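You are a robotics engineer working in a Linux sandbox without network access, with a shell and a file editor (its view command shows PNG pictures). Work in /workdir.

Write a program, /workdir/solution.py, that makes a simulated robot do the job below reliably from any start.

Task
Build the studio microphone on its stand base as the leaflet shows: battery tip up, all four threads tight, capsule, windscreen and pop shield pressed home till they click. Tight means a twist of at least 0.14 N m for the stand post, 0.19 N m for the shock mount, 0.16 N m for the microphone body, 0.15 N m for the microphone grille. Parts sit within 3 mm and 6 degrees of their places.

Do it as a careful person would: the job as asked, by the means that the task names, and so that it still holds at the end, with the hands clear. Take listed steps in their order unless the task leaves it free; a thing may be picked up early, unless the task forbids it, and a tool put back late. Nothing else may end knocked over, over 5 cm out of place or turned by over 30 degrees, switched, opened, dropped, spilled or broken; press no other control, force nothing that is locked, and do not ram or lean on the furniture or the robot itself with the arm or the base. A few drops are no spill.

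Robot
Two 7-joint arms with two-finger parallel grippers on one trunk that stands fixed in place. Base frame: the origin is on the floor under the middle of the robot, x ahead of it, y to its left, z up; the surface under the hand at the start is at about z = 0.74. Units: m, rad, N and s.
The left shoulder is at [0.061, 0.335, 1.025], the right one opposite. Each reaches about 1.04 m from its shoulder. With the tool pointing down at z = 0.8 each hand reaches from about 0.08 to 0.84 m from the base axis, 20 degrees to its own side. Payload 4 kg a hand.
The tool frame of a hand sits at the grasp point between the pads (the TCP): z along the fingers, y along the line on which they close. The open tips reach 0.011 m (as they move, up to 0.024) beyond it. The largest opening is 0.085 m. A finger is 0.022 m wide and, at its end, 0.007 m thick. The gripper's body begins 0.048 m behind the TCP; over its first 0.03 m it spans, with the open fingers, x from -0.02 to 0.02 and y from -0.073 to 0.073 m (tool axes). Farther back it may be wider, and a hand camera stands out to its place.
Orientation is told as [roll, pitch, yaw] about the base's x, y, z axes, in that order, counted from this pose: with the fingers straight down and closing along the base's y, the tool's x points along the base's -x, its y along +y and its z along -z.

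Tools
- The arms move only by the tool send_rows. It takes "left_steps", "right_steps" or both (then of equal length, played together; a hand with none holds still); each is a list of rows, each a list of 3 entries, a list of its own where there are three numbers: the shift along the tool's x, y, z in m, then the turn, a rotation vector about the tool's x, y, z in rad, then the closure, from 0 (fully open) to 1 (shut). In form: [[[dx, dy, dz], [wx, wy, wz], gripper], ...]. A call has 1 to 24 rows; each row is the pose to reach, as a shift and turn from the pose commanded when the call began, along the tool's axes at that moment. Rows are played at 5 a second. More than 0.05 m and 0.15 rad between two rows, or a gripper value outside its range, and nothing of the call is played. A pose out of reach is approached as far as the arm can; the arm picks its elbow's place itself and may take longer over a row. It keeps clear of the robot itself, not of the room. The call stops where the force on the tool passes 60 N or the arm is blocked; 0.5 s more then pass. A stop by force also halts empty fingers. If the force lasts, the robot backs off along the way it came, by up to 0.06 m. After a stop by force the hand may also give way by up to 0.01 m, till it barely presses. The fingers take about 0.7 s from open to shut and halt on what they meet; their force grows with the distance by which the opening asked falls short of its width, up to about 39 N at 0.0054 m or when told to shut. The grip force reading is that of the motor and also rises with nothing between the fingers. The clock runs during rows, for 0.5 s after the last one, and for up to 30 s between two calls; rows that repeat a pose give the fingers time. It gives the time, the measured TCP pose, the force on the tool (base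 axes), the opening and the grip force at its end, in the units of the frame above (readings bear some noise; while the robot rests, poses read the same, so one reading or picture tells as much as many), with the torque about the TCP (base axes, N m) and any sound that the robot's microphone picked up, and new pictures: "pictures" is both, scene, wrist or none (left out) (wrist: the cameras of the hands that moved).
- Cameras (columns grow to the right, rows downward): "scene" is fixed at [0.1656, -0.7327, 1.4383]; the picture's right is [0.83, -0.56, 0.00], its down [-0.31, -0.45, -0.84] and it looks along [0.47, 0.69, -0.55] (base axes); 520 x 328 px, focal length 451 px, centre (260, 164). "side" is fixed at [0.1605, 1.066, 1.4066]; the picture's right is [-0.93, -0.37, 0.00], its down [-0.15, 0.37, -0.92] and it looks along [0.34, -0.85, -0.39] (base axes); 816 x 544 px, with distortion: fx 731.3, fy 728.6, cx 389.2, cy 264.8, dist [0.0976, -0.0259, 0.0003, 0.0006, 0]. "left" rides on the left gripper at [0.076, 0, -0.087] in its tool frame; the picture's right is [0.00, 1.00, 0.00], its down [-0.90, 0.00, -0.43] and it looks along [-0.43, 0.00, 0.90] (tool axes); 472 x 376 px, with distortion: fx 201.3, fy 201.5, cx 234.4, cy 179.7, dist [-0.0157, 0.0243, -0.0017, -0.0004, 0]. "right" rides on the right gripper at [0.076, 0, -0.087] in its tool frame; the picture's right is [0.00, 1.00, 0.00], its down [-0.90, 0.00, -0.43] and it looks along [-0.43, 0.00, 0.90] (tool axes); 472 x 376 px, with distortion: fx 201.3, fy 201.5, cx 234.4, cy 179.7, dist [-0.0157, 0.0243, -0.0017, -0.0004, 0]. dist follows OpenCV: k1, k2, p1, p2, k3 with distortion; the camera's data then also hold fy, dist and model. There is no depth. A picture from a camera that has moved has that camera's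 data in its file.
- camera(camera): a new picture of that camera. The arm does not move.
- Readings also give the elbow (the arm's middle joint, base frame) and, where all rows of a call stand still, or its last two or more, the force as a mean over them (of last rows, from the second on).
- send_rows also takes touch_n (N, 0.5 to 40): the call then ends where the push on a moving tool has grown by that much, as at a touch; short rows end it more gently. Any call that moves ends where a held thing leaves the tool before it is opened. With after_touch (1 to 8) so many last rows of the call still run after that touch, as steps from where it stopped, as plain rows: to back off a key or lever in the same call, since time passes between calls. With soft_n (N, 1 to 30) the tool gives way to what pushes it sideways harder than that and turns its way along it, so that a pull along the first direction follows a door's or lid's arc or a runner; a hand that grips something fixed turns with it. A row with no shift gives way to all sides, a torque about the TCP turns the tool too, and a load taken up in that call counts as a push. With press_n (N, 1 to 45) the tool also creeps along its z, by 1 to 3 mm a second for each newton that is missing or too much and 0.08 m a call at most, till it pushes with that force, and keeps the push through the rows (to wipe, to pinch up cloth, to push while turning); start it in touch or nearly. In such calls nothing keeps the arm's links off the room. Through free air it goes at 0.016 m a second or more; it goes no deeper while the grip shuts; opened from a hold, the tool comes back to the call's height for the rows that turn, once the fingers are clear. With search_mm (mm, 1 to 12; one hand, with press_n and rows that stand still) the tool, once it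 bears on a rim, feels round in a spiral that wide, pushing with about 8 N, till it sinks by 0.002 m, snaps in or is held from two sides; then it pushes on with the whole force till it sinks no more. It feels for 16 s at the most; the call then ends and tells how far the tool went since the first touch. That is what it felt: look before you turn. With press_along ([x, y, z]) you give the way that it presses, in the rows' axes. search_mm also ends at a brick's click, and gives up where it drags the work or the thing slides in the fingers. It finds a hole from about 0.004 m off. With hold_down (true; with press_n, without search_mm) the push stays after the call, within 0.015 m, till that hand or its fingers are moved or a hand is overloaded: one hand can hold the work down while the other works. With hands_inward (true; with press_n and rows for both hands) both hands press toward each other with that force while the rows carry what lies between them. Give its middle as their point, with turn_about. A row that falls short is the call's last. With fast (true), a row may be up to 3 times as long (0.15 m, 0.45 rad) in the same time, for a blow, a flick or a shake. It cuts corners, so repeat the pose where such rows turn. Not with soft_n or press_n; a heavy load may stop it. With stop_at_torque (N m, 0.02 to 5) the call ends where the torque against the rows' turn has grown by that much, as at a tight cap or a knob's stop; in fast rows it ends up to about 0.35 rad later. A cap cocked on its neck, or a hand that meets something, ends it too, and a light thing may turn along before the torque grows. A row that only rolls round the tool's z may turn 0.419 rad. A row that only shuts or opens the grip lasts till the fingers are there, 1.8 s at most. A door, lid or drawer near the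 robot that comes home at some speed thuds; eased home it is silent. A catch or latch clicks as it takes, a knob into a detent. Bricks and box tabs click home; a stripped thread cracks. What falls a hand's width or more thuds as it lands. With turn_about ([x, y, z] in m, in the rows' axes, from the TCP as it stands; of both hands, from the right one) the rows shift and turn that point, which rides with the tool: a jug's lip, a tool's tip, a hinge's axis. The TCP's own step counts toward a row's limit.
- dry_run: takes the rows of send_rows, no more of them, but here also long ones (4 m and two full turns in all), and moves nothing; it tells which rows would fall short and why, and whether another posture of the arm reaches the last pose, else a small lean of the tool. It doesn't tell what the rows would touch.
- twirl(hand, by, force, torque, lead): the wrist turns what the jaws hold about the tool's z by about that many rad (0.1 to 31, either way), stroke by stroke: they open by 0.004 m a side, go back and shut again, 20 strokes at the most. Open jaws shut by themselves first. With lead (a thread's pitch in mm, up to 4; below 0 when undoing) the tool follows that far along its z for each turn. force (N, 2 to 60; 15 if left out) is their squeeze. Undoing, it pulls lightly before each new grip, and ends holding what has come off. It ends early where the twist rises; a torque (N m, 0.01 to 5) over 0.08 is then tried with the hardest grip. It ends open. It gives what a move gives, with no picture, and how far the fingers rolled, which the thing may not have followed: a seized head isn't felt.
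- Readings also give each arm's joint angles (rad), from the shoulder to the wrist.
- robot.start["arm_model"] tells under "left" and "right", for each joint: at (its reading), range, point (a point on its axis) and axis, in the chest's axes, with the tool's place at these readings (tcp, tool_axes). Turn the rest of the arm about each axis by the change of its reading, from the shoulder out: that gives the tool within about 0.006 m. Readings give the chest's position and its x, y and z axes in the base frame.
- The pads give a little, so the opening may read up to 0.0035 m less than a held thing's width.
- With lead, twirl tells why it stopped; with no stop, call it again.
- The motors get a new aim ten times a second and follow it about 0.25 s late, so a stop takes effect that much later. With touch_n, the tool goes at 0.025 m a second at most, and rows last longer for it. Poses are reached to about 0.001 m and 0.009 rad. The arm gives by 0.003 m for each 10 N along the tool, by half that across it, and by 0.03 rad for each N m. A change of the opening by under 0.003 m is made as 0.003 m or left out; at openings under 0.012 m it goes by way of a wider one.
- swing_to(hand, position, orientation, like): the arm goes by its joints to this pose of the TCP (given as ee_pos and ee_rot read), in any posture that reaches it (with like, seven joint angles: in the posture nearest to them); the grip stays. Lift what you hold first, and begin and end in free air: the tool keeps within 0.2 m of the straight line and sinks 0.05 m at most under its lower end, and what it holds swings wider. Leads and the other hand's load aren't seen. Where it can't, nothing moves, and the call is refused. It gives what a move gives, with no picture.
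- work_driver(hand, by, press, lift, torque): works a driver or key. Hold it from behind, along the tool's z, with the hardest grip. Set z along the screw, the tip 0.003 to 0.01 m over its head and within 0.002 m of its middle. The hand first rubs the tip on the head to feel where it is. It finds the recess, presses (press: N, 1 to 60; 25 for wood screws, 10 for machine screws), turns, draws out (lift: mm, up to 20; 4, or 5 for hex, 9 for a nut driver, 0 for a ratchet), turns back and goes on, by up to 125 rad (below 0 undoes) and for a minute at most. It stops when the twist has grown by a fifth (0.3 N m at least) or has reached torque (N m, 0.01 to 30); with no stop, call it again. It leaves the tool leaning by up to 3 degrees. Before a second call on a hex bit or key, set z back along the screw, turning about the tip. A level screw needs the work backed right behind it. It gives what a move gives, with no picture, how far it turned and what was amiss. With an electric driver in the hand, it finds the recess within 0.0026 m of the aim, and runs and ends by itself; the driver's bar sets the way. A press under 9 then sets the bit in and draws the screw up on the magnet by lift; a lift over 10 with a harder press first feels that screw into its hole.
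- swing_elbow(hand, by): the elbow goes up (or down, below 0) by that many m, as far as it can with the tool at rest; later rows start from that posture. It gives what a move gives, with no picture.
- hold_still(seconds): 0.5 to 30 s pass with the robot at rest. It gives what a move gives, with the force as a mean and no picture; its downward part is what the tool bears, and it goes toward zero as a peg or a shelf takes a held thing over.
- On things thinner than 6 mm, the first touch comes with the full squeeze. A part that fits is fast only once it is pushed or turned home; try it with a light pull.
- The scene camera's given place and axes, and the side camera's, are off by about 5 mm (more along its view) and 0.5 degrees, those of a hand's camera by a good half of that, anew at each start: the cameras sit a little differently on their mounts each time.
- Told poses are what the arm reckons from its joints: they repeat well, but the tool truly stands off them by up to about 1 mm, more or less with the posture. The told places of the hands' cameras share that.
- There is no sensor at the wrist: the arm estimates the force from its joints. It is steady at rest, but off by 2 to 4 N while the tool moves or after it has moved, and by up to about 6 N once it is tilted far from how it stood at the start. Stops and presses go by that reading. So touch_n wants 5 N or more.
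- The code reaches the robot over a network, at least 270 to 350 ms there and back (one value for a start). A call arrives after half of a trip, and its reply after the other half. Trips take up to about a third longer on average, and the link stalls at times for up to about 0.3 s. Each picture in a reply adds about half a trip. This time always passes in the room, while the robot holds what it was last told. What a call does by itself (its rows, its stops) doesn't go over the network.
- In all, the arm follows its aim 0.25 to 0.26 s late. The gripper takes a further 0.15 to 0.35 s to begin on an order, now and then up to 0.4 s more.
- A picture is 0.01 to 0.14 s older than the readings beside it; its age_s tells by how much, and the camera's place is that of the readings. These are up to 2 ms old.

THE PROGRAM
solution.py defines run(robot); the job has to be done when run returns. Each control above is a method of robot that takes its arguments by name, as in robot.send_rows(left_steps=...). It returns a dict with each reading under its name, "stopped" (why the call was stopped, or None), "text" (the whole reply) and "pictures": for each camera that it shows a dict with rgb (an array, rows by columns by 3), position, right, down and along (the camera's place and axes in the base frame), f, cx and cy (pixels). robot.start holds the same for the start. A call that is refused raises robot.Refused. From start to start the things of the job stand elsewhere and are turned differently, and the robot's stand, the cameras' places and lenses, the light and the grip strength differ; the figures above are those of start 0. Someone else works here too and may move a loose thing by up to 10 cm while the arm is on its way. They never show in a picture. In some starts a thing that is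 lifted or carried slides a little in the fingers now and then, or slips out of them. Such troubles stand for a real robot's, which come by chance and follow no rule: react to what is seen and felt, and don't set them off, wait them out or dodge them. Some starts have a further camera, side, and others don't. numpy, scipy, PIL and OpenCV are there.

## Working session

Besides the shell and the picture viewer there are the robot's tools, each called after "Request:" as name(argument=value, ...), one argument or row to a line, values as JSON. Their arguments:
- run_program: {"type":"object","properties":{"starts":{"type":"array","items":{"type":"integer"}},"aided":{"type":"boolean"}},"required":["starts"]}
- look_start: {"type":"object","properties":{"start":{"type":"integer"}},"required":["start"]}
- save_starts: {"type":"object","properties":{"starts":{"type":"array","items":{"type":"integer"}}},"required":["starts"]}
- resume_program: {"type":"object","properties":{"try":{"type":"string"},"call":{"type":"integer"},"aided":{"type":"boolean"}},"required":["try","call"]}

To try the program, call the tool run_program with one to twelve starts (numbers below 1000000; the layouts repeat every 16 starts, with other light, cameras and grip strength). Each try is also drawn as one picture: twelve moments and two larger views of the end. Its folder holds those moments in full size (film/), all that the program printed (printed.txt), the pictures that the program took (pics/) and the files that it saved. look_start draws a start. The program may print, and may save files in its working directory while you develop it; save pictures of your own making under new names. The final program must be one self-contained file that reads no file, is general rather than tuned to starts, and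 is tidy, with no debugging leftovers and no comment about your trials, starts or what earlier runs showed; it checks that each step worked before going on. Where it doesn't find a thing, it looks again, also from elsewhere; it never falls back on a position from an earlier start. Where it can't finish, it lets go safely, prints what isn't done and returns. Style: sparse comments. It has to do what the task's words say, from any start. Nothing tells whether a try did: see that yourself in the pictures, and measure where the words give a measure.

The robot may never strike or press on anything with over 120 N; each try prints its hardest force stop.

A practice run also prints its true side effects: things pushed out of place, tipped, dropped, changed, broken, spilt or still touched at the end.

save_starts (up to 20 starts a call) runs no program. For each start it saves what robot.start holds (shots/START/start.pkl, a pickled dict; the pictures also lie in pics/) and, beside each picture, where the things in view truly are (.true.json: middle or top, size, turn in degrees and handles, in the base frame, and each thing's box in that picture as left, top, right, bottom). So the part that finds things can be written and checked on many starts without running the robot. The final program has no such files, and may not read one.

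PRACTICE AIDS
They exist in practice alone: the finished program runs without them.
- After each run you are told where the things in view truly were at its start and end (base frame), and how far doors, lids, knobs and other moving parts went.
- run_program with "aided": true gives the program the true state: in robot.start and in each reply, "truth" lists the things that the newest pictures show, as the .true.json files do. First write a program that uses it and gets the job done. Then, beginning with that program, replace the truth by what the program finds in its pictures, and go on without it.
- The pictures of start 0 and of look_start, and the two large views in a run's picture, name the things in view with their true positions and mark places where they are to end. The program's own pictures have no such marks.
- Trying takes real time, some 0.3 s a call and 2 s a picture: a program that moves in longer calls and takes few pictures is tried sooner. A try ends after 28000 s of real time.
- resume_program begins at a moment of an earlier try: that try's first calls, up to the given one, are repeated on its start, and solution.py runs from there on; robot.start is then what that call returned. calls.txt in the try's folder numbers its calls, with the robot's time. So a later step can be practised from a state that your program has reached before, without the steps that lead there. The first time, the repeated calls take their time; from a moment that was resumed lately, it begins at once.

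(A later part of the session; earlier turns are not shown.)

```bash
cd /workdir; cat src/3_vision.py src/4_scene.py
```

```text
PALM_ROW = 285
EDGE_BLUR = 1.0


class View:
    """A wrist picture, undistorted, with the odds of each material at each pixel."""

    def __init__(self, picture, correction, gap):
        self.focal = np.array([picture["f"], picture.get("fy", picture["f"])])
        self.centre = np.array([picture["cx"], picture["cy"]]) - 0.5
        self.told_p = np.array(picture["position"])
        self.told_R = np.column_stack([picture["right"], picture["down"], picture["along"]])
        matrix = np.eye(3)
        matrix[:2] = np.column_stack([np.diag(self.focal), self.centre])
        lens = np.array(picture.get("dist", [0.0] * 5))
        rgb = np.ascontiguousarray(picture["rgb"], dtype=np.uint8)
        self.size = np.array(rgb.shape[1::-1])
        seen = cv2.undistort(np.full(rgb.shape[:2], 255, np.uint8), matrix, lens)
        seen[PALM_ROW:] = 0
        self.p, self.R = CAMERA_PLACE, CAMERA_AXES
        for finger in hand_spheres(gap)[:-len(PALM), :3].reshape(2, -1, 3):
            outline = cv2.convexHull(self.project(finger).astype(np.int32))
            cv2.polylines(cv2.fillConvexPoly(seen, outline, 0), [outline], True, 0, 14)
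        self.seen = seen == 255
        self.aim(correction)
        rgb = cv2.undistort(rgb, matrix, lens)
        self.glare = rgb[..., :2].min(axis=2) > 245
        logs = np.log(rgb.astype(np.float32) + 8)
        green = logs[..., 1]
        chroma = cv2.GaussianBlur(logs @ LOG_COLOUR_AXES.T, (0, 0), 0.7)
        grain = cv2.GaussianBlur(np.abs(green - cv2.GaussianBlur(green, (0, 0), 1.5)), (0, 0), 1.5)
        self.colour = np.dstack([chroma, green, np.log(grain + 0.02)])

    def aim(self, correction):
        """Place the camera, given its shift and turn from where it is told to be."""
        self.p = self.told_p + self.told_R @ correction[:3]
        self.R = self.told_R @ turn(correction[3:])

    def project(self, points):
        local = (points - self.p) @ self.R
        return local[..., :2] / np.maximum(local[..., 2:], 1e-3) * self.focal + self.centre

    def sample(self, image, points):
        """The image's values where the points appear, and which of them are seen at all."""
        pixels = np.rint(self.project(points)).astype(int)
        inside = np.clip(pixels, 0, self.size - 1)
        at = inside[:, 1], inside[:, 0]
        return image[at], self.seen[at] & (inside == pixels).all(axis=1)

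    def classify(self, mat):
        pixels = grid(np.arange(self.size[1]), np.arange(self.size[0]))[:, ::-1]
        rays = np.c_[(pixels - self.centre) / self.focal, np.ones(len(pixels))] @ self.R.T
        self.ground = mat.backdrop(self.p, rays).reshape(self.seen.shape)
        self.balance()
        mean, spread = COLOURS[:, 3:7], COLOURS[:, 7:]
        x = self.colour.reshape(-1, 4)
        log_density = (x ** 2 @ (-0.5 / spread ** 2).T + x @ (mean / spread ** 2).T
                       - np.sum(0.5 * (mean / spread) ** 2 + np.log(spread), axis=1))
        density = np.exp(log_density - log_density.max(axis=1, keepdims=True))
        density *= np.where(self.ground.reshape(-1, 1) == WOOD, COLOURS[:, 1], COLOURS[:, 2])
        odds = density @ (COLOURS[:, :1] == np.arange(MIRROR + 1)) + 1e-12
        odds /= odds.sum(axis=1, keepdims=True)
        odds[:, [GREY, BLACK]] = odds[:, [GREY, BLACK]] @ [[1, 0.4], [0.2, 1]]
        odds[:, MESH] += 0.2 * odds[:, [BLACK, STEEL]].sum(axis=1)
        odds[np.ix_(self.glare.ravel(), METALS)] = 1
        odds[:, MIRROR] = (0.3 * odds[:, [*METALS, GREY, BLACK, MESH]].sum(axis=1)
                           + 0.7 * odds[:, [WOOD, TEAL]].sum(axis=1))
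        self.odds = np.log(odds + 0.02).astype(np.float32).reshape(*self.seen.shape, -1)

    def balance(self):
        offsets = np.concatenate([self.colour[self.seen & (self.ground == material)][::7, :3] - usual
                                  for material, usual in GROUND_COLOURS.items()])
        if len(offsets) > 100:
            cast = np.median(offsets, axis=0)
            for reach in (0.25, 0.12):
                cast = np.median(offsets[norm(offsets[:, :2] - cast[:2]) <= reach], axis=0)
            self.colour[..., :3] -= np.nan_to_num(cast)

    def shine(self, thing, p, R):
        """Round metal mirrors the ground, except along a stripe and on an end that mirror the
        room. Returns the stripe's corners, and whether there is a stripe and such an end."""
        axis = R[:, :, 2]
        ray = unit(p + axis * thing.length / 2 - self.p)
        along = np.sum(ray * axis, axis=1)
        dip = -along * axis[:, 2] / np.sqrt((1 - along ** 2) * (1 - axis[:, 2] ** 2) + 1e-6)
        share = np.sqrt(np.clip((1 - dip) / 2, 0, 1))
        radial, crest = thing.corners * [1, 1, 0], unit(R[:, 2:] * [1, 1, 0])
        corners = thing.corners + (1 - share)[:, None, None] * (norm(radial)[:, None] * crest - radial)
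        return placed(corners, p, R), share > 0, ray[:, 2] > 2 * along * axis[:, 2]

    def paint(self, thing, p, R, margin=0):
        """For each pose: a window of the picture, and 1 + the material expected in it or 0."""
        stripes, striped, bright_end = self.shine(thing, p, R)
        pixels = self.project(np.array([placed(thing.corners, p, R), stripes]))
        counts = np.diff(thing.cuts)
        centres = np.add.reduceat(pixels, thing.cuts[:-1], axis=2) / counts[:, None]
        pixels -= EDGE_BLUR * unit(pixels - np.repeat(centres, counts, axis=2))
        low = np.clip(pixels[0].min(axis=1) - margin, 0, self.size).astype(int)
        high = np.clip(pixels[0].max(axis=1) + margin + 2, 0, self.size).astype(int)
        fixed = np.rint(np.clip(pixels - low[:, None], -2000, 2000) * 16).astype(np.int32)
        below = np.sum((self.p - p) * R[:, :, 2], axis=1)[:, None] - thing.levels
        for k, ((u0, v0), (u1, v1)) in enumerate(zip(low, high)):
            labels = np.zeros((v1 - v0, u1 - u0), np.uint8)
            for i in np.argsort(-np.abs(below[k])) if labels.size else ():
                outline, stripe = fixed[:, k, thing.cuts[i]:thing.cuts[i + 1]]
                material = thing.pieces[i].material
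                layers = [(outline, material)]
                if material in METALS:
                    end = outline.reshape(2, -1, 2)[int(below[k, i] > 0)]
                    layers = [(outline, MIRROR), *[(stripe, material)] * int(striped[k]),
                              (end, material if bright_end[k] else MIRROR)]
                for corners, label in layers:
                    cv2.fillConvexPoly(labels, cv2.convexHull(corners), 1 + label, shift=4)
            yield (slice(v0, v1), slice(u0, u1)), labels


class Mat:
    """The mat, with the leaflet that leans on it and the clutter beside it."""

    clutter = None

    def __init__(self, views):
        cells = grid(np.arange(0.25, 1.0, 0.004), np.arange(-0.7, 0.7, 0.004), [MAT])
        votes = np.zeros(len(cells))
        samples = [view.sample(view.colour[..., :2] @ [1, 0.5], cells) for view in views]
        wood = np.percentile(np.concatenate([warmth[seen] for warmth, seen in samples]), 65)
        for warmth, seen in samples:
            votes += seen * ((warmth < wood - 0.48) * 1.0 - (warmth > wood - 0.25))
        cells, votes = cells[votes != 0], np.sign(votes[votes != 0])
        near = cells[(votes > 0) & (cells[:, 0] > 0.38)]
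        if len(near) < 1500:
            raise Trouble("the mat was not found")
        guess = np.array([np.percentile(near[:, 0], 10), np.median(near[:, 1]), 0.0])

        def agreement(change):
            x, y, yaw = guess + change
            self.p, self.R = np.array([x, y, MAT]), turn(UP * yaw)
            return votes @ np.clip(0.5 - self.outside(self.local(cells)) / 0.004, 0, 1)

        best, _ = climb(lambda changes: np.array([agreement(c) for c in changes]),
                        [0.02, 0.02, 0.04], 5)
        agreement(best)
        self.leaflet_normal = np.array([-np.cos(LEAFLET_LEAN), 0, np.sin(LEAFLET_LEAN)])

    def local(self, points):
        return (points - self.p) @ self.R

    def cells(self):
        return placed(grid(*DESK_CELLS, [0]), self.p, self.R)

    def from_clutter(self, local):
        if self.clutter is None:
            return np.ones(local.shape[:-1])
        row, column = (np.clip(np.rint((local[..., i] - cells[0]) / CELL), 0, len(cells) - 1).astype(int)
                       for i, cells in enumerate(DESK_CELLS))
        return np.maximum(self.clutter[row, column], local[..., 2] - CLUTTER_TOP)

    @staticmethod
    def outside(local):
        return np.maximum(-local[..., 0], np.abs(local[..., 1]) - MAT_HALF_WIDTH)

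    def height(self, points):
        return np.where(self.outside(self.local(points)) < 0.001, MAT, DESK)

    def before_leaflet(self, local):
        return (local - [LEAFLET_FOOT, 0, 0]) @ self.leaflet_normal

    def backdrop(self, origin, rays):
        """The material that each ray meets where no part is in the way."""
        origin, rays = self.local(origin), rays @ self.R
        hits = origin + rays * (origin[2] / np.maximum(-rays[:, 2:], 1e-6))
        ground = np.where(self.outside(hits) < 0, TEAL, WOOD)
        back = np.where(np.abs(hits[:, 1]) < LEAFLET_HALF_WIDTH, LEAFLET_FOOT, WALL)
        ground[(hits[:, 0] < DESK_EDGE) | (hits[:, 0] > back) | (np.abs(hits[:, 1]) > 0.65)] = UNKNOWN
        on_desk = hits + rays * ((MAT - DESK) / np.maximum(-rays[:, 2:], 1e-6))
        edge = np.minimum(self.outside(hits), self.outside(on_desk)) < 0.003
        ground[(edge & (self.outside(hits) > -0.003)) | (self.from_clutter(hits) < 0.012)] = UNKNOWN
        closing = np.maximum(-rays @ self.leaflet_normal, 1e-6)
        hits = origin + rays * (self.before_leaflet(origin) / closing)[:, None]
        ground[(np.abs(hits[:, 1]) < LEAFLET_HALF_WIDTH) & (np.abs(hits[:, 2] - 0.135) < 0.135)] = PAPER
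        return ground


SURE = 0.35
# Against an unknown backdrop, only the battery's green is rare enough to count for much.
UNKNOWN_GAIN = np.where(np.arange(MIRROR + 3) == 1 + GREEN, 2.0, 0.2)


class Fit:
    """Scores poses of one thing by how much better they explain the pictures than its absence."""

    def __init__(self, scene, thing, views):
        self.scene, self.thing, self.views, self.gains = scene, thing, views, []
        for view in views:
            expected, taken = scene.expected(view, scene.things(thing))
            fixtures = [fixture for fixture in scene.fixtures if fixture is not thing]
            fixed = cv2.dilate(np.uint8(scene.expected(view, fixtures)[1]), np.ones((7, 7))) > 0
            gain = np.zeros((*taken.shape, MIRROR + 3), np.float32)
            gain[..., 1:-1] = view.odds - np.take_along_axis(view.odds, expected[..., None], 2)
            gain[..., -1] = -gain.max(axis=2)
            gain[expected == UNKNOWN] = np.clip(gain[expected == UNKNOWN], -1, UNKNOWN_GAIN)
            gain[expected == PAPER] = np.minimum(gain[expected == PAPER], 1)
            gain[taken] = np.maximum(gain[taken], 0) / 2
            gain[fixed] = np.maximum(gain[fixed], 0) / 3
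            gain[~view.seen] = 0
            self.gains.append(gain)
        self.index = np.arange(taken.size).reshape(taken.shape) * (MIRROR + 3)

    def evidence(self, p, R, rim=False):
        """Summed gain of each pose; with rim, less what is left unexplained just around it."""
        total = np.zeros(len(p))
        for view, gain in zip(self.views, self.gains):
            for i, (window, labels) in enumerate(view.paint(self.thing, p, R, 4 * rim)):
                if rim and labels.size:
                    near, far = (cv2.dilate(labels, np.ones((n, n), np.uint8)) for n in (3, 9))
                    labels[(far > 0) & (near == 0)] = MIRROR + 2
                total[i] += gain.take(self.index[window] + labels).sum()
        return total

    def area(self, p, R):
        """The pixels that the thing would show in all the pictures together."""
        return sum(np.count_nonzero(view.seen[window] & (labels > 0)) for view in self.views
                   for window, labels in view.paint(self.thing, p[None], R[None]))

    def in_sight(self):
        """Whether some picture shows most of the place where the thing is thought to be."""
        skin = placed(self.thing.skin, self.thing.p, self.thing.R)
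        return any(view.sample(view.seen, skin)[1].mean() > 0.7 for view in self.views)

    def quality(self, p, R):
        return self.evidence(p[None], R[None], rim=True)[0] / (self.area(p, R) + 100)

    def settle(self, p, R):
        points = placed(self.thing.skin, p, R)
        return p - UP * (points[..., 2] - self.scene.height(points, self.thing)).min(axis=-1)[..., None]

    def refine(self, p, R, step=0.004, halvings=3):
        thing = self.thing
        centre = UP * thing.length / 2
        if thing.round:
            R = frame(R[:, 2], UP + [0.01, 0.003, 0])
        middle, area = p + R @ centre, self.area(p, R) + 100
        lever = max(thing.length / 2, thing.radius)

        def poses(changes):
            changes = np.pad(changes, ((0, 0), (0, thing.round)))
            turned = R @ turn(changes[:, 3:] / lever)
            rest = self.settle(middle + changes[:, :3] - turned @ centre, turned)
            return rest + UP * changes[:, 2:3], turned

        def score(changes):
            ps, Rs = poses(changes)
            height = (ps + Rs @ centre)[:, 2] + 2 * np.abs(changes[:, 2])
            return self.evidence(ps, Rs) / area - 25 * height

        best, _ = climb(score, [step] * (6 - thing.round), halvings)
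        ps, Rs = poses(best[None])
        return ps[0], Rs[0]

    def adjust(self, p, R, leeway, pivot=None, axes=np.eye(3)):
        """The best fit near a pose, given how far it may well shift along and turn about the axes."""
        freedoms = np.diag(leeway)[np.flatnonzero(leeway)]
        pivot = p if pivot is None else pivot

        def poses(changes):
            shift, spin = (half @ axes.T for half in np.hsplit(changes @ freedoms, 2))
            return pivot + shift + turn(spin) @ (p - pivot), turn(spin) @ R

        best, _ = climb(lambda changes: self.evidence(*poses(changes)) - 10 * norm(changes) ** 2,
                        [0.5] * len(freedoms), 4)
        ps, Rs = poses(best[None])
        return ps[0], Rs[0]

    def at_rest(self, p, R):
        """The best fit near a pose that stands or lies flat."""
        thing = self.thing
        middle = p + R[:, 2] * thing.length / 2
        if thing.round:
            R = frame(R[:, 2], UP + [0.01, 0.003, 0])
        steepest = R[:, np.abs(R[2]).argmax()]
        R = turn(swing(steepest * np.sign(steepest[2]), UP)) @ R
        p = self.settle(middle - R[:, 2] * thing.length / 2, R)
        yaw = 0 if thing.round and abs(R[2, 2]) > 0.5 else 0.2
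        return self.adjust(p, R, [0.008, 0.008, 0, 0, 0, yaw], p + R[:, 2] * thing.length / 2)

    def propped(self, p, R):
        """Whether there is a step or a thing that it could lean on; a slender part stands or falls."""
        thing, skin = self.thing, placed(self.thing.skin, p, R)
        if thing.round and thing.length > 3.5 * thing.radius and abs(R[2, 2]) > 0.7:
            return False
        gap = self.scene.clearance(np.pad(skin, ((0, 0), (0, 1))), thing)
        return np.ptp(self.scene.height(skin, thing)) > 0 or gap < (0.002 if thing.round else 0.012)

    def track(self, p, R):
        """The best fit near a pose, or like it, in which the thing could stay."""
        free = [self.refine(*pose, 0.002, 2) for pose in self.variants(*self.refine(p, R))]
        poses = [self.at_rest(*pose) for pose in [(p, R), *free]]
        return self.choose(poses + [pose for pose in free if self.propped(*pose)])

    def find(self, least=SURE):
        """The thing's pose, near its last one or elsewhere; p is None if it is not in sight."""
        thing, scene = self.thing, self.scene
        held_up = []
        if thing.name == "pop shield":
            slots = [(scene.holder.p, scene.holder.R)]
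            if "windscreen" not in scene.parts and scene.base.p is not None:
                slots.append(scene.seat(thing))
            held_up = [self.adjust(*slot, [0.0007, 0.0007, 0, 0.04, 0.04, 0.05]) for slot in slots]
        elif thing.perched:
            held_up = [self.adjust(thing.p, thing.R, [0.005, 0.005, 0.008, 0.25, 0.25, 0], thing.middle)]
        if held_up and self.quality(*(pose := self.choose(held_up))) > 2 * SURE:
            return pose
        poses = [] if thing.p is None else [self.track(thing.p, thing.R)]
        if not poses or self.quality(*poses[0]) < 3 * SURE or thing.moved_by(*poses[0]) > 0.008:
            poses.append(self.track(*self.search()))
        pose = self.choose(poses)
        free = self.scene.from_walls(placed(thing.skin, *pose)).min() > -0.012
        return pose if free and self.quality(*pose) > least else (None, thing.R)

    def postures(self):
        """Ways the thing may rest: a height at which it shows well, its turns, and how many spots
        to try. The pop shield may also lean on something."""
        thing, around = self.thing, np.linspace(0, 2 * np.pi, 16, endpoint=False)
        low, standing = 1.4 * thing.cue.half.min(), np.array([np.eye(3), TOOL_DOWN])
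        if thing.name == "base":
            return [(low, turn(UP * around[:, None]), 6)]
        if thing.round:
            return [(low, np.r_[frame(heading(around), -UP), standing], 6), (thing.length, standing, 4)]
        return [(low + rise, frame(heading(around) + UP * np.tan(np.arcsin(rise / thing.cue.centre[2])), -UP),
                 2 if rise else 6) for rise in np.arange(0, 0.17, 0.02)]

    def spots(self, height, count):
        """Places on the desk where the pictures agree on a blob like the thing's largest piece."""
        cells, cue = self.scene.mat.cells(), self.thing.cue
        cells[:, 2] = self.scene.height(cells, self.thing) + height
        free = self.scene.from_walls(cells) > 0
        own = [1 + piece.material for piece in self.thing.solids]
        votes, voters = np.zeros(len(cells)), np.zeros(len(cells))
        for view, gain in zip(self.views, self.gains):
            values, seen = view.sample(gain, cells)
            votes += seen * np.maximum(values[:, own].max(axis=1) + values[:, 1 + cue.material], 0)
            voters += seen
        votes = (free * self.odds(cells) * votes / (voters + 0.5)).reshape(len(DESK_CELLS[0]), -1)
        blur = 0.7 * cue.half[0] / CELL
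        blobs = cv2.GaussianBlur(votes, (0, 0), blur) - cv2.GaussianBlur(votes, (0, 0), 2.5 * blur)
        peaks = np.flatnonzero(blobs == cv2.dilate(blobs, np.ones((5, 5), np.uint8)))
        return cells[peaks[np.argsort(-blobs.flat[peaks])[:count]]]

    def search(self):
        """A rough fit, anywhere on the desk."""
        starts = []
        for height, turns, count in self.postures():
            for spot in self.spots(height, count):
                ps = self.settle(spot - turns @ self.thing.cue.centre, turns)
                scores = self.evidence(ps, turns, rim=True) * self.odds(ps)
                starts += [(scores[i], ps[i], turns[i]) for i in np.argsort(-scores)[:3]]
        starts[2:] = sorted(starts[2:], key=lambda start: -start[0])
        return self.choose([self.refine(p, R, 0.006, 1) for _, p, R in starts[:8]])

    def variants(self, p, R):
        """The pose, and others that look much like it."""
        thing, disc = self.thing, self.thing.cue
        if thing.round:
            turns = [R, R @ TOOL_DOWN]
            if thing.length < 2 * thing.radius:
                turns += [np.eye(3), TOOL_DOWN, *frame(heading(np.radians(ROUND[::4])), -UP)]
            return [(p + (R - turned)[:, 2] * thing.length / 2, turned) for turned in turns]
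        turns = R @ turn(np.outer(np.radians(np.arange(0, 360, 3)), disc.axes[:, 2]))
        ps = p + (R - turns) @ disc.centre
        best = self.evidence(ps, turns).argmax()
        return [(ps[best], turns[best])]

    def choose(self, poses):
        ps, Rs = map(np.array, zip(*poses))
        return poses[np.argmax(self.evidence(ps, Rs, rim=True) * self.odds(ps))]

    def odds(self, points):
        """Well beside the mat, what looks like a part is more often something else."""
        return np.interp(np.abs(self.scene.mat.local(points)[:, 1]), [BESIDE_MAT, 0.55], [1, 0.3])


class Scene:
    """What is known of the desk: the mat, what is fixed on it, and the parts."""

    def __init__(self):
        self.mat, self.holder, self.fixtures, self.fitted = None, None, [], []
        self.parts = {name: Thing(name, pieces) for name, pieces in SHAPES.items()}
        self.base, self.earlier_shape = self.parts["base"], None

    def find_mat(self, views):
        self.mat, self.fixtures = Mat(views), []
        for name, (place, pieces) in FIXTURES.items():
            fixture = Thing(name, pieces)
            fixture.p, fixture.R = self.mat.p + self.mat.R @ place, self.mat.R
            self.fixtures.append(fixture)
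        self.holder = self.fixtures[-1]

    def things(self, apart_from=None):
        return [thing for thing in (*self.fixtures, *self.parts.values())
                if thing is not apart_from and thing.p is not None]

    def expected(self, view, things):
        """The material that each pixel should show, and where that is a thing's."""
        expected, taken = view.ground.copy(), np.zeros_like(view.seen)
        for thing in sorted(things, key=lambda t: -norm(t.middle - view.p)):
            (window, labels), = view.paint(thing, thing.p[None], thing.R[None])
            expected[window][labels > 0] = labels[labels > 0] - 1
            taken[window] |= labels > 0
        return expected, taken

    def map_clutter(self, views):
        """Note how far each cell is from what lies beside the mat and is no part."""
        cells = self.mat.cells()
        votes = np.zeros(len(cells))
        for view in views:
            strange = np.sign(np.log(0.3) - view.odds[..., WOOD]) * (self.expected(view, self.things())[0] == WOOD)
            values, seen = view.sample(strange, cells)
            votes += seen * values
        near_part = np.min([part.distance(cells) for part in self.things()], axis=0) < 0.012
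        free = (votes <= 0) | near_part | (np.abs(self.mat.local(cells)[:, 1]) < BESIDE_MAT)
        free = free.reshape(len(DESK_CELLS[0]), -1).astype(np.uint8)
        self.mat.clutter = CELL * cv2.distanceTransform(free, cv2.DIST_L2, 5)

    def height(self, points, thing):
        """Of what the thing could rest on at these points: the desk, the mat or the base's disc."""
        ground, base = self.mat.height(points), self.base
        if base in self.fitted and thing is not base:
            ground[norm(points[..., :2] - base.p[:2]) < base.radius] = base.p[2] + DISC_TOP
        return ground

    def headroom(self, spheres):
        """How far each set of spheres is above the desk and the mat."""
        local = self.mat.local(spheres[..., :3])
        above_mat = np.maximum(local[..., 2], self.mat.outside(local) - 0.0015)
        return (np.minimum(spheres[..., 2] - DESK, above_mat) - spheres[..., 3]).min(axis=-1)

    def from_walls(self, points):
        """How far points are from the leaflets, the wall, the clutter and the robot's trunk."""
        local = self.mat.local(points)
        aside = np.abs(local[..., 1])
        between = np.minimum(aside - LEAFLET_HALF_WIDTH, OTHER_LEAFLETS - aside)
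        least = np.max([self.mat.before_leaflet(local), local[..., 2] - LEAFLET_TOP, between], axis=0)
        return np.min([least, WALL - local[..., 0], self.mat.from_clutter(local),
                       norm(points[..., :2]) - TRUNK], axis=0)

    def clearance(self, spheres, apart_from=None):
        """How far each set of spheres is from all that stands on the desk or around it."""
        least = self.from_walls(spheres[..., :3])
        for thing in self.things(apart_from):
            least = np.minimum(least, thing.distance(spheres[..., :3]))
        return (least - spheres[..., 3]).min(axis=-1)

    def stands(self, part):
        """Whether the part is upright, on level ground."""
        around = part.p + part.radius * heading(np.radians(ROUND))
        return angle_between(part.axis, UP) < 0.1 and np.ptp(self.height(around, part)) == 0

    def seat(self, part):
        """The part's place in the finished microphone; the pop shield's x points at it."""
        p = self.base.p + UP * SEATS[part.name].bottom
        if part.round:
            return p, np.eye(3)
        return p + self.base.R[:, 0] * SOCKET_REACH, self.base.R @ turn(np.pi * UP)

    def join(self, part):
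        """Make the seated part one thing with the base, leaving out what is hidden."""
        seat = SEATS[part.name]
        self.fitted.append(part)
        self.earlier_shape = self.base.pieces
        if seat.pitch:
            self.base.grip = part.grip[0], part.grip[1] + 1000 * seat.bottom, ()
        if part.round:
            lower = [piece.cut(0, -1, seat.joint) if piece.round else piece for piece in self.base.pieces]
            upper = [piece.cut(seat.bottom, seat.joint, 1) for piece in part.pieces]
            self.base.shape([piece for piece in lower + upper if piece])
            del self.parts[part.name]

    def lose_last(self):
        """The part that was joined last has come off again."""
        part = self.fitted.pop()
        self.parts[part.name], part.p = part, None
        self.base.shape(self.earlier_shape)
```

```bash
cd /workdir; cat src/5_arm.py src/6_plan.py
```

```text
# ---------------------------------------------------------------- arms

LOAD_SHIFTED = "left the tool"
HALF_STROKE = 1.4


def path(corners, R0, R1, stride, turned=(0, 1), winding=0):
    """Rows of poses along the corners, with a rest at each; turned is the share of the way from
    R0 to R1 at each corner. The tool's z swings the short way, and the tool rolls about it."""
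    tilt = swing(R0[:, 2], R1[:, 2])
    rest = (turn(tilt) @ R0).T @ R1
    roll = np.arctan2(rest[1, 0], rest[0, 0]) + 2 * np.pi * winding
    keys, rows = np.c_[corners, turned], []
    for start, end in zip(keys, keys[1:]):
        angle = (end[3] - start[3]) * np.hypot(norm(tilt), roll)
        count = int(np.ceil(max(norm(end[:3] - start[:3]) / stride, angle / 0.1)))
        rows += [*np.linspace(start, end, count + 1)[1:], end]
    rows = np.array(rows)
    return rows[:, :3], rolled(turn(rows[:, 3:] * tilt) @ R0, rows[:, 3] * roll)


class Arm:
    def __init__(self, robot, hand):
        self.robot, self.hand, self.side = robot, hand, SIDES[hand]
        model, chest = robot.start["arm_model"][hand], np.array(robot.start["chest position"])
        self.zero, self.limits = np.array(model["at"]), np.array(model["range"]).T
        self.pivots, self.axes = np.array(model["point"]) + chest, unit(np.array(model["axis"]))
        self.tcp = np.array(model["tcp"]) + chest
        self.tool = Rotation.from_matrix(np.array(model["tool_axes"]).T).as_matrix()
        self.correction, self.calibrated = np.zeros(6), False
        self.closure, self.heard = 0.0, ""
        self.load = None
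        self.read(robot.start)

    def read(self, reply):
        self.p = np.array(reply[f"{self.hand}_ee_pos"])
        self.R = Rotation.from_euler("xyz", reply[f"{self.hand}_ee_rot"]).as_matrix() @ TOOL_DOWN
        self.q = np.array(reply[f"{self.hand}_joint angles"])
        self.gap = reply[f"{self.hand}_finger_gap"]
        self.stopped = reply.get("stopped") or ""
        self.listen(reply)
        if self.load:
            self.load.follow()

    def listen(self, reply):
        self.heard += " ".join(line for line in reply["text"].splitlines() if line.startswith("heard"))

    def kinematics(self, q):
        """Tool poses, Jacobians and the joints' places for a batch of joint angles."""
        R, shift = np.tile(np.eye(3), (len(q), 1, 1)), np.zeros((len(q), 3))
        pivots, axes = np.empty((2, len(q), 7, 3))
        for i in range(7):
            pivots[:, i], axes[:, i] = R @ self.pivots[i] + shift, R @ self.axes[i]
            R = R @ turn(np.outer(q[:, i] - self.zero[i], self.axes[i]))
            shift = pivots[:, i] - R @ self.pivots[i]
        p = R @ self.tcp + shift
        jacobian = np.concatenate([np.cross(axes, p[:, None] - pivots), 0.3 * axes], axis=2)
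        return p, R @ self.tool, jacobian.transpose(0, 2, 1), pivots

    def solve(self, p, R, near=None, rounds=25):
        """Joint angles for a batch of poses, and their strain: 0 easy, over 1 out of reach."""
        if near is None:
            way = p - 0.3 * R[:, :, 2] - self.pivots[1]
            q = np.tile([0, 0.5, 0, 1.5, 0, 1.1, 0], (len(p), 1))
            q[:, 0] = self.axes[0, 2] * np.arctan2(way[:, 1], way[:, 0])
            rest = self.kinematics(q)[1].transpose(0, 2, 1) @ R
            q[:, 6] = np.arctan2(rest[:, 1, 0], rest[:, 0, 0]) * (self.axes[6] @ self.tool[:, 2])
        else:
            q = np.broadcast_to(near, (len(p), 7)).copy()
        low, high = self.limits - [[0] * 6 + [9], [0] * 6 + [-9]]
        for _ in range(rounds):
            at, axes, jacobian, _ = self.kinematics(q)
            error = np.c_[p - at, 0.3 * Rotation.from_matrix(R @ axes.transpose(0, 2, 1)).as_rotvec()]
            transposed = jacobian.transpose(0, 2, 1)
            inverse = transposed @ np.linalg.inv(jacobian @ transposed + 2e-4 * np.eye(6))
            wish = (0.3 * (np.clip(q, low + 0.5, high - 0.5) - q) - q * [0, 0, 0.1, 0, 0, 0, 0])
            step = wish + (inverse @ (error[..., None] - jacobian @ wish[..., None]))[..., 0]
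            q = np.clip(q + step / np.maximum(1, np.abs(step).max(axis=1) / 0.4)[:, None], low, high)
        if near is None:
            q[:, 6] = (q[:, 6] + np.pi) % (2 * np.pi) - np.pi
        room = np.c_[q - self.limits[0], self.limits[1] - q, 1.6 - q[:, 0], q[:, 3] - 0.25, q[:, 5] - 0.05]
        strain = np.maximum(0, 1 - room / 0.45) ** 2 * 1.7
        return q, strain.max(axis=1) + np.maximum(0, norm(error) - 0.002) / 0.003

    def upright(self, p, roll):
        """The tool's axes when it points down at p, rolled from the middle of the wrist's range."""
        return rolled(frame(-UP, p - self.pivots[1]), roll)

    def forearm(self, q):
        """Spheres along the lower forearm, for a batch of joint angles."""
        pivots = self.kinematics(q)[3]
        centres = pivots[:, 5:6] + (pivots[:, 3:4] - pivots[:, 5:6]) * np.linspace(0, 0.45, 4)[:, None]
        return np.pad(centres, ((0, 0), (0, 0), (0, 1)), constant_values=0.06)

    def play(self, ps, Rs, **options):
        """Send the tool through these poses; False if a call was stopped."""
        for first in range(0, len(ps), 24):
            shifts = (ps[first:first + 24] - self.p) @ self.R
            turns = Rotation.from_matrix(self.R.T @ Rs[first:first + 24]).as_rotvec()
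            rows = [[s, t, self.closure] for s, t in zip(shifts.tolist(), turns.tolist())]
            self.read(self.robot.send_rows(**{f"{self.hand}_steps": rows}, **options))
            if self.stopped:
                return False
        return True

    def move(self, p, R=None, stride=0.02, **options):
        """Go straight to a pose, also if the load shifts; False if something else stops the tool."""
        R = self.R if R is None else R
        while not self.play(*path([self.p, p], self.R, R, stride), **options):
            if LOAD_SHIFTED not in self.stopped:
                return False
        return True

    def lower(self, p, R, stride, force=5):
        """Sink toward p; True if the tool bears on the way. The sense of touch gives false
        alarms, so a stop well short of p has to come twice."""
        for _ in range(4):
            start = self.p[2]
            if self.move(p, R, stride, touch_n=force):
                return False
            if self.p[2] < p[2] + 0.0105 or self.p[2] > start - 0.001:
                break
        return True

    def roll_wrist(self, to):
        """Roll the tool in place till the last joint is at about that angle."""
        roll = (to - self.q[6]) * (self.axes[6] @ self.tool[:, 2])
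        rolls = np.linspace(0, roll, 2 + int(abs(roll) / 0.125))[1:]
        self.play(np.tile(self.p, (len(rolls), 1)), rolled(self.R, rolls))

    def mend_posture(self):
        """The arm lets its elbow sink, winds its wrist up, or begins with its shoulder turned
        round; the plans count on the plain posture with the elbow up."""
        if abs(self.solve(self.p[None], self.R[None])[0][0, 6] - self.q[6]) > 4:
            self.roll_wrist(np.sign(self.q[6]) * HALF_STROKE)
        q = self.solve(self.p[None], self.R[None])[0][0]
        if self.p[2] > 1.0 and not self.load and abs(q[0] - self.q[0]) > 1.0:
            angles = Rotation.from_matrix(self.R @ TOOL_DOWN).as_euler("xyz")
            with suppress(self.robot.Refused):
                self.read(self.robot.swing_to(hand=self.hand, position=self.p.tolist(),
                                              orientation=angles.tolist(), like=q.tolist()))
        wanted, now = self.kinematics(np.array([q, self.q]))[3][:, 3, 2]
        if wanted - now > 0.015:
            self.read(self.robot.swing_elbow(hand=self.hand, by=float(wanted - now)))

    def settle_at(self, p, R):
        for _ in range(3):
            if norm(p - self.p) > 0.0004 or norm(R - self.R).max() > 0.004:
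                self.move(p, R)

    def grip(self, gap):
        self.closure = float(np.clip(1 - gap / WIDEST, 0, 1))
        self.play(self.p[None], self.R[None])

    def press(self, force, seconds, **options):
        rows = int(5 * seconds)
        self.play(np.tile(self.p, (rows, 1)), np.tile(self.R, (rows, 1, 1)), press_n=force,
                  press_along=(-UP @ self.R).tolist(), **options)


# ---------------------------------------------------------------- planning

FITTER = "right"
SOCKET_HEADING = np.radians(-42)
STAND_OFF = 0.07
SAG = 0.025  # how far a part may slide down in the fingers
FIT, STAND, LAY, SHIFT = range(4)
PROGRESS_COST = np.array([0.0, 1.5, 4.0, 6.5])
SLANTS = 15, 30, 38, 45, 55, 62, 68, 80, 90, 105, 120, 130, 145, 180


class Grasp:
    """A pose of a tool on a part; offset and attitude are the part's pose in the tool's axes."""

    def __init__(self, arm, part, p, R, width, opening, use):
        self.arm, self.part, self.width, self.opening, self.use = arm, part, width, opening, use
        self.soft = part.name == "windscreen"
        self.fix(p, R)

    def fix(self, p, R):
        self.p, self.R = p, R
        self.offset, self.attitude = (self.part.p - p) @ R, R.T @ self.part.R

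    def holds(self):
        """Whether the fingers stand as far apart as the part would keep them."""
        return max(self.width / 3, self.width - 0.008 * (1 + self.soft)) < self.arm.gap < self.width + 0.004

    def follow(self):
        """Move the part along with the hand, unless the fingers have lost it."""
        arm, part = self.arm, self.part
        if arm.gap < self.width and not self.holds():
            arm.load = part.p = None
            raise Slipped(f"the {part.name} slipped out of the fingers")
        part.p, part.R = arm.p + arm.R @ self.offset, arm.R @ self.attitude

    @property
    def before(self):
        return self.p - STAND_OFF * self.R[:, 2]

    def holding(self, p, R):
        """The tool's poses that bring the part to p and R."""
        axes = R @ self.attitude.T
        return p - axes @ self.offset, axes


def crowding(distance, scale):
    return 4 * np.exp(-np.maximum(distance, -5 * scale) / scale)


def grips(part):
    """Ways to hold the part, in its own axes: fingertips, tool axes, width, use and cost."""
    width, top, levels = part.grip
    slant, level, depth, around = (rows := grid(SLANTS, levels, [0, 5, 12], ROUND, [width])).T[:4]
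    bite = depth * np.sin(np.radians(slant)) + 11 * np.abs(np.cos(np.radians(slant)))
    cost = crowding(bite, 2) + 0.5 - depth / 40 + np.abs(level - levels[:1]) / 20
    if part.name == "base":
        rows = np.concatenate([grid([lean], [top + lean / 6], [0], ROUND, [width], [STAND], [lean / 8])
                               for lean in (0, 15, 30)])
    elif part.name == "pop shield":
        leans = [62, 75, 90, 105, 118]
        rows = np.r_[np.c_[rows, np.full(len(rows), FIT), cost][(np.abs(slant - 53) < 17) & (around == 180)],
                     grid(leans, [26, 38, 50], [2], [180], [width], [LAY], [1]),
                     grid(leans, NECK_LEVELS, [2], [180], [NECK_WIDTH], [LAY], [1]),
                     grid(leans, NECK_LEVELS, [4], [162, 171, 189, 198], [NECK_WIDTH], [LAY], [2])]
    else:
        rows = np.r_[grid([0], [top], [0], ROUND, [width], [FIT, STAND], [0]),
                     np.c_[rows, np.digitize(slant, [0, 70, 160]), cost]]
    slant, level, depth, around, width, use, cost = rows.T
    slant, radial = np.radians(slant)[:, None], heading(np.radians(around))
    along, closing = -np.cos(slant) * UP - np.sin(slant) * radial, np.cross(UP, radial)
    tips = (UP * level[:, None] + along * depth[:, None]) / 1000
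    ways = [np.c_[tips, along, closing * flip, width / 1000, use, cost] for flip in (1, -1)]
    if part.round:
        around, flip, depth, aside = grid(np.radians(ROUND), [1, -1], [0.001, 0.004, 0.009], [0, -1, 1]).T
        along = heading(around)
        tips = UP * part.length / 2 + along * depth[:, None] + np.cross(UP, along) * 0.007 * aside[:, None]
        by_ends = np.tile([part.length, LAY], (len(tips), 1))
        ways.append(np.c_[tips, along, flip[:, None] * UP, by_ends, 1 + np.abs(aside) + (depth < 0.004)])
    tips, along, closing, rest = np.split(np.concatenate(ways), [3, 6, 9], axis=1)
    use = rest[:, 1].astype(int)
    return tips, frame(along, np.cross(closing, along)), rest[:, 0], use, rest[:, 2] + PROGRESS_COST[use]


def plan_grasp(scene, arms, part, failed=()):
    """The best grasp that brings the part nearer to being fitted, or None."""
    tips, R, width, use, cost = grips(part)
    R, tips = part.R @ R, placed(tips, part.p, part.R)
    p = tips - R[:, :, 2] * tip_reach(width)[:, None]
    lean = angle_between(R[:, :, 2], -UP)
    closed = placed_spheres(hand_spheres(width), p, R)
    cost += crowding(scene.headroom(closed) + 0.001, 0.001) + 0.5 * lean ** 2
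    cost += crowding((part.distance(closed[:, -len(PALM):, :3]) - PALM[:, 3]).min(axis=1), 0.003)
    if part.round:
        cost[(use == FIT) & (not scene.stands(part))] = np.inf
    for grasp in failed:
        cost += 3 * np.exp(-norm(p - grasp.p) / 0.02 - norm(R - grasp.R).max(axis=1) / 0.5)
    index, margin = grid(np.flatnonzero((cost < 12) & (lean < 1.22)), [0.004, 0.007, 0.012]).T
    p, R, width, use, cost = (values[index.astype(int)] for values in (p, R, width, use, cost))
    opening = np.minimum(width + 2 * margin, WIDEST)
    hand = placed_spheres(hand_spheres(opening), p, R)
    sweep = [hand - np.pad(R[:, None, :, 2] * back, ((0, 0), (0, 0), (0, 1)))
             for back in (0, 0.006, 0.013, 0.026, 0.045, STAND_OFF)]
    sweep += [placed_spheres(hand_spheres(gap), p + shift, R)
              for gap, shift in ((width, 0), (width, 0.025 * UP), (WIDEST, -STAND_OFF * R[:, :, 2]))]
    cost += crowding(np.min([scene.clearance(spheres, part) for spheres in sweep], axis=0), 0.004)
    cost += crowding(np.min([scene.headroom(spheres) for spheres in sweep[:3]], axis=0) + 0.001, 0.001)
    cost += crowding((opening - width) / 2, 0.002)

    options = []
    short = np.argsort(cost)[:500]
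    for arm in arms.values():
        q, strain = arm.solve(p[short], R[short])
        strain = np.maximum(strain, arm.solve(p[short] - STAND_OFF * R[short, :, 2], R[short], q, 6)[1])
        strain[scene.clearance(arm.forearm(q)) < 0.01] = np.inf
        strain[(use[short] == FIT) & (arm.hand != FITTER) & part.round] = np.inf
        away = norm(p[short] - STAND_OFF * R[short, :, 2] - arm.p) + 0.05 * norm(R[short] - arm.R).max(axis=1)
        total = cost[short] + strain + 0.4 * np.minimum(away / 0.05, 1) + 0.3 * (arm.hand != FITTER)
        options += [(total[k], Grasp(arm, part, p[i], R[i], width[i], opening[i], use[i]))
                    for k, i in enumerate(short) if strain[k] < 1]
    hopeless = set()
    for total, grasp in sorted(options, key=lambda option: option[0]):
        kind = grasp.arm, grasp.use, *np.round(part.axis @ np.c_[grasp.R, grasp.p], 3)
        if total < 16 and kind not in hopeless:
            if can_fit(scene, grasp) if grasp.use == FIT else plan_place(scene, arms, grasp):
                return grasp
            if part.round and grasp.use != FIT:
                hopeless.add(kind)
    return None


def can_fit(scene, grasp):
    """Whether the hand can centre the part by a crosswise grip, and bring it to its seat."""
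    part, arm = grasp.part, grasp.arm
    if not part.round:
        p, R = grasp.holding(*scene.seat(part))
        return np.isfinite(ease(scene, arm, p[None], R[None], grasp.width + 0.006, part)[0])
    R = rolled(grasp.R, np.linspace(0, np.pi / 2, 7))
    p = np.tile(grasp.p, (7, 1))
    spheres = placed_spheres(hand_spheres(grasp.opening), p, R)
    return scene.clearance(spheres, part).min() > 0.006 and arm.solve(p, R)[1].max() < 0.7


def ease(scene, arm, p, R, gap, part):
    """The cost of coming to each of these poses along the tool's z; infinite where it can't be."""
    hand = hand_spheres(gap)
    q, strain = arm.solve(p, R)
    free = scene.clearance(arm.forearm(q), part)
    for spheres, shift in ((hand, 0), (hand, 0.05 * UP), (hand_spheres(WIDEST), -STAND_OFF * R[:, :, 2])):
        free = np.minimum(free, scene.clearance(placed_spheres(spheres, p + shift, R), part))
        strain = np.maximum(strain, arm.solve(p + shift, R, q, 5)[1])
    fine = (strain < 0.9) & (free > 0.008) & (scene.headroom(placed_spheres(hand, p, R)) > 0.002)
    return np.where(fine, crowding(free, 0.008) + 2 * strain, np.inf)


def plan_side_view(scene, grasp):
    """A pose of the tool that shows the part from another side than the way in to the grasp."""
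    aside = heading(np.radians([90, 135, 180, 225, 270])) @ grasp.R.T
    p = grasp.before + np.concatenate([0.11 * aside + UP * rise for rise in (0.01, 0.06, 0.12)])
    R = np.tile(grasp.R, (len(p), 1, 1))
    cost = sum(ease(scene, grasp.arm, at, R, WIDEST, None) for at in (p, (p + grasp.before) / 2))
    _, down, ahead = (((grasp.part.middle - p) @ grasp.R - CAMERA_PLACE) @ CAMERA_AXES).T
    cost += 8 * p[:, 2] + norm(p - grasp.arm.p) + 6 * np.maximum(np.abs(down / ahead + 0.1) - 0.45, 0)
    return p[cost.argmin()] if np.isfinite(cost.min()) else grasp.before + 0.04 * UP, grasp.R


def plan_place(scene, arms, grasp):
    """Where to set the grasped part down in the open, as its (p, R), or None."""
    part, mat, gap = grasp.part, scene.mat, min(grasp.width + 0.02, WIDEST)
    lay = grasp.use == LAY or part.name == "pop shield"
    if part is scene.base:
        spots = placed(grid([-0.125, -0.105], np.arange(-0.24, 0.2, 0.02), [0]), mat.p, mat.R)
        turns = turn(UP * SOCKET_HEADING)[None]
        cost = 6 * np.abs(spots[:, 1] + 0.04)
    else:
        rows = [-0.14, -0.1, -0.06, 0.05, 0.08, 0.11, 0.14]
        spots = placed(grid(rows, np.arange(-0.2, 0.21, 0.04), [0]), mat.p, mat.R)
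        posture = TOOL_DOWN if grasp.use == SHIFT else np.eye(3)
        if lay:
            posture = frame(-grasp.attitude[2] * [1, part.round, 0], UP).T
        turns = turn(UP * np.radians(ROUND)[:, None]) @ posture
        to_base, fitter = norm(spots - scene.base.p), arms[FITTER]
        strain = fitter.solve(spots + (STAND_OFF + 0.06) * UP, fitter.upright(spots, 0))[1]
        cost = (2 * norm(spots - part.p) + 2 * to_base + 30 * np.maximum(0.15 - to_base, 0)
                + 1.5 * (mat.height(spots) < MAT) + crowding(0.9 - strain, 0.25))
        cost += sum(2 * (norm(spots - earlier) < 0.05) for earlier in part.stood)
    spots[:, 2] = mat.height(spots)
    room = scene.clearance(np.c_[spots + 0.02 * UP, np.full(len(spots), part.radius)][:, None], part)
    cost += np.where(room > 0.02, crowding(room, 0.02), np.inf)
    spot, way = grid(np.argsort(cost)[:16], range(len(turns))).T
    R = turns[way]
    p = spots[spot] - R[:, :, 2] * [1, 1, 0] * part.length / 2
    p[:, 2] -= (R[:, 2] @ part.skin.T).min(axis=1)
    if part.name == "pop shield":
        hand = placed_spheres(hand_spheres(gap), *grasp.holding(p, R))
        p[:, 2] += np.maximum(0, 0.003 - scene.headroom(hand))
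    at, axes = grasp.holding(p, R)
    cost = cost[spot] + ease(scene, grasp.arm, at, axes, gap, part) + 0.15 * norm(axes - grasp.R).max(axis=1)
    if lay:
        top, skin = R[:, :, 2], placed(part.skin, p, R)
        grip = p + top * part.grip[2][0] / 1000 + 0.03 * unit(UP + 0.55 * top)
        cost += ease(scene, fitter, grip, frame(-UP - 0.55 * top, top), gap + 0.012, part)
        room = scene.clearance(np.pad(skin, ((0, 0), (0, 0), (0, 1))), part)
        cost[(room < 0.015) | (np.ptp(mat.height(skin), axis=1) > 0)] = np.inf
    best = cost.argmin()
    return (p[best], R[best]) if np.isfinite(cost[best]) else None


def ways(start, end, low):
    """Corners of routes, and how far the tool has turned at each: first those up, across and
    down, the short or low ones foremost; then detours drawn at random."""
    def in_order(routes):
        def cost(route):
            corners, turned = route
            length = norm(np.diff(corners, axis=0)).sum()
            return length + 3 * low * corners[:, 2].max() + abs(turned[2] - 0.5) / 8
        return sorted(routes, key=cost)

    sideways, plain = unit(np.cross(end - start + [1e-6, 0, 0], UP)), []
    for rise, aside, arch, turned in grid(np.arange(0, 0.34, 0.03), [0, 0.1, -0.1, 0.2, -0.2],
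                                          [0, 0.08], [0.5, 0, 1]):
        level = min(start[2], end[2]) + rise
        first, last = (p + UP * max(level - p[2], 0) for p in (start, end))
        middle = (first + last) / 2 + aside * sideways + arch * UP
        plain.append((np.array([start, first, middle, last, end]), [0, 0, turned, 1, 1]))
    random, detours = np.random.default_rng(0), []
    for spread in np.linspace(0.02, 0.12, 800):
        first, middle, last = random.normal(spread * UP, spread, (3, 3))
        corners = [start, start + first, (start + first + end + last + middle) / 2, end + last, end]
        detours.append((np.array(corners), [0, *np.sort(np.clip(random.uniform(-0.5, 1.5, 3), 0, 1)), 1]))
    return in_order(plain) + in_order(detours)


def too_close(free, ps, margin):
    """By how much rows lack the margin; near its ends a route need do little better than they."""
    wanted = np.minimum(*(free[end] + 0.15 * norm(ps - ps[end]) for end in (0, -1)))
    return max(0, (np.minimum(wanted, margin) - free).max()) / (0.75 * margin)


def plan_route(scene, arm, p, R):
    """Rows that take the tool to p and R, clear of things and within the joints' ranges."""
    spheres, held, margin = hand_spheres(arm.gap), None, 0.025
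    if arm.load:
        held, margin = arm.load.part, 0.015
        skin = placed(held.skin[::3], arm.load.offset, arm.load.attitude)
        spheres = np.r_[spheres, np.pad(skin, ((0, 0), (0, 1)))]
    q = arm.solve(np.array([arm.p, p]), np.array([arm.R, R]))[0]
    q[0, 6] += 2 * np.pi * np.round((arm.q[6] - q[0, 6]) / (2 * np.pi))
    ps, Rs = path([arm.p, p], arm.R, R, 0.05)
    rolls = np.unwrap(np.r_[q[0, 6], arm.solve(ps, Rs)[0][:, 6]])
    winding = np.round((q[1, 6] - rolls[-1]) / (2 * np.pi) * (arm.axes[6] @ arm.tool[:, 2]))
    best, least = None, 1.0
    for corners, turned in ways(arm.p, p, bool(held)):
        ps, Rs = path(corners, arm.R, R, 0.025 if held else 0.04, turned, winding)
        fault = 0
        if scene.mat:
            shapes = placed_spheres(spheres, ps, Rs)
            free = np.minimum(scene.clearance(shapes, held), scene.headroom(shapes) - 0.008)
            fault = too_close(free, ps, margin)
            if held and fault < least:
                sagging = shapes[:, -len(skin):] - [0, 0, SAG, 0]
                fault += min(0.5, too_close(scene.clearance(sagging, held), ps, margin))
        if fault < least:
            q, strain = arm.solve(ps, Rs, rounds=15)
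            fault += 2 * max(0, strain.max() - max(0.6, strain[0], strain[-1]))
            fault += bool(scene.mat and scene.clearance(arm.forearm(q), held).min() < -0.005)
        if fault < least - 0.1:
            best, least = (ps, Rs), fault
        if least < 0.2:
            break
    if best is None:
        raise NoWay(f"the {arm.hand} arm finds no way")
    return best
```

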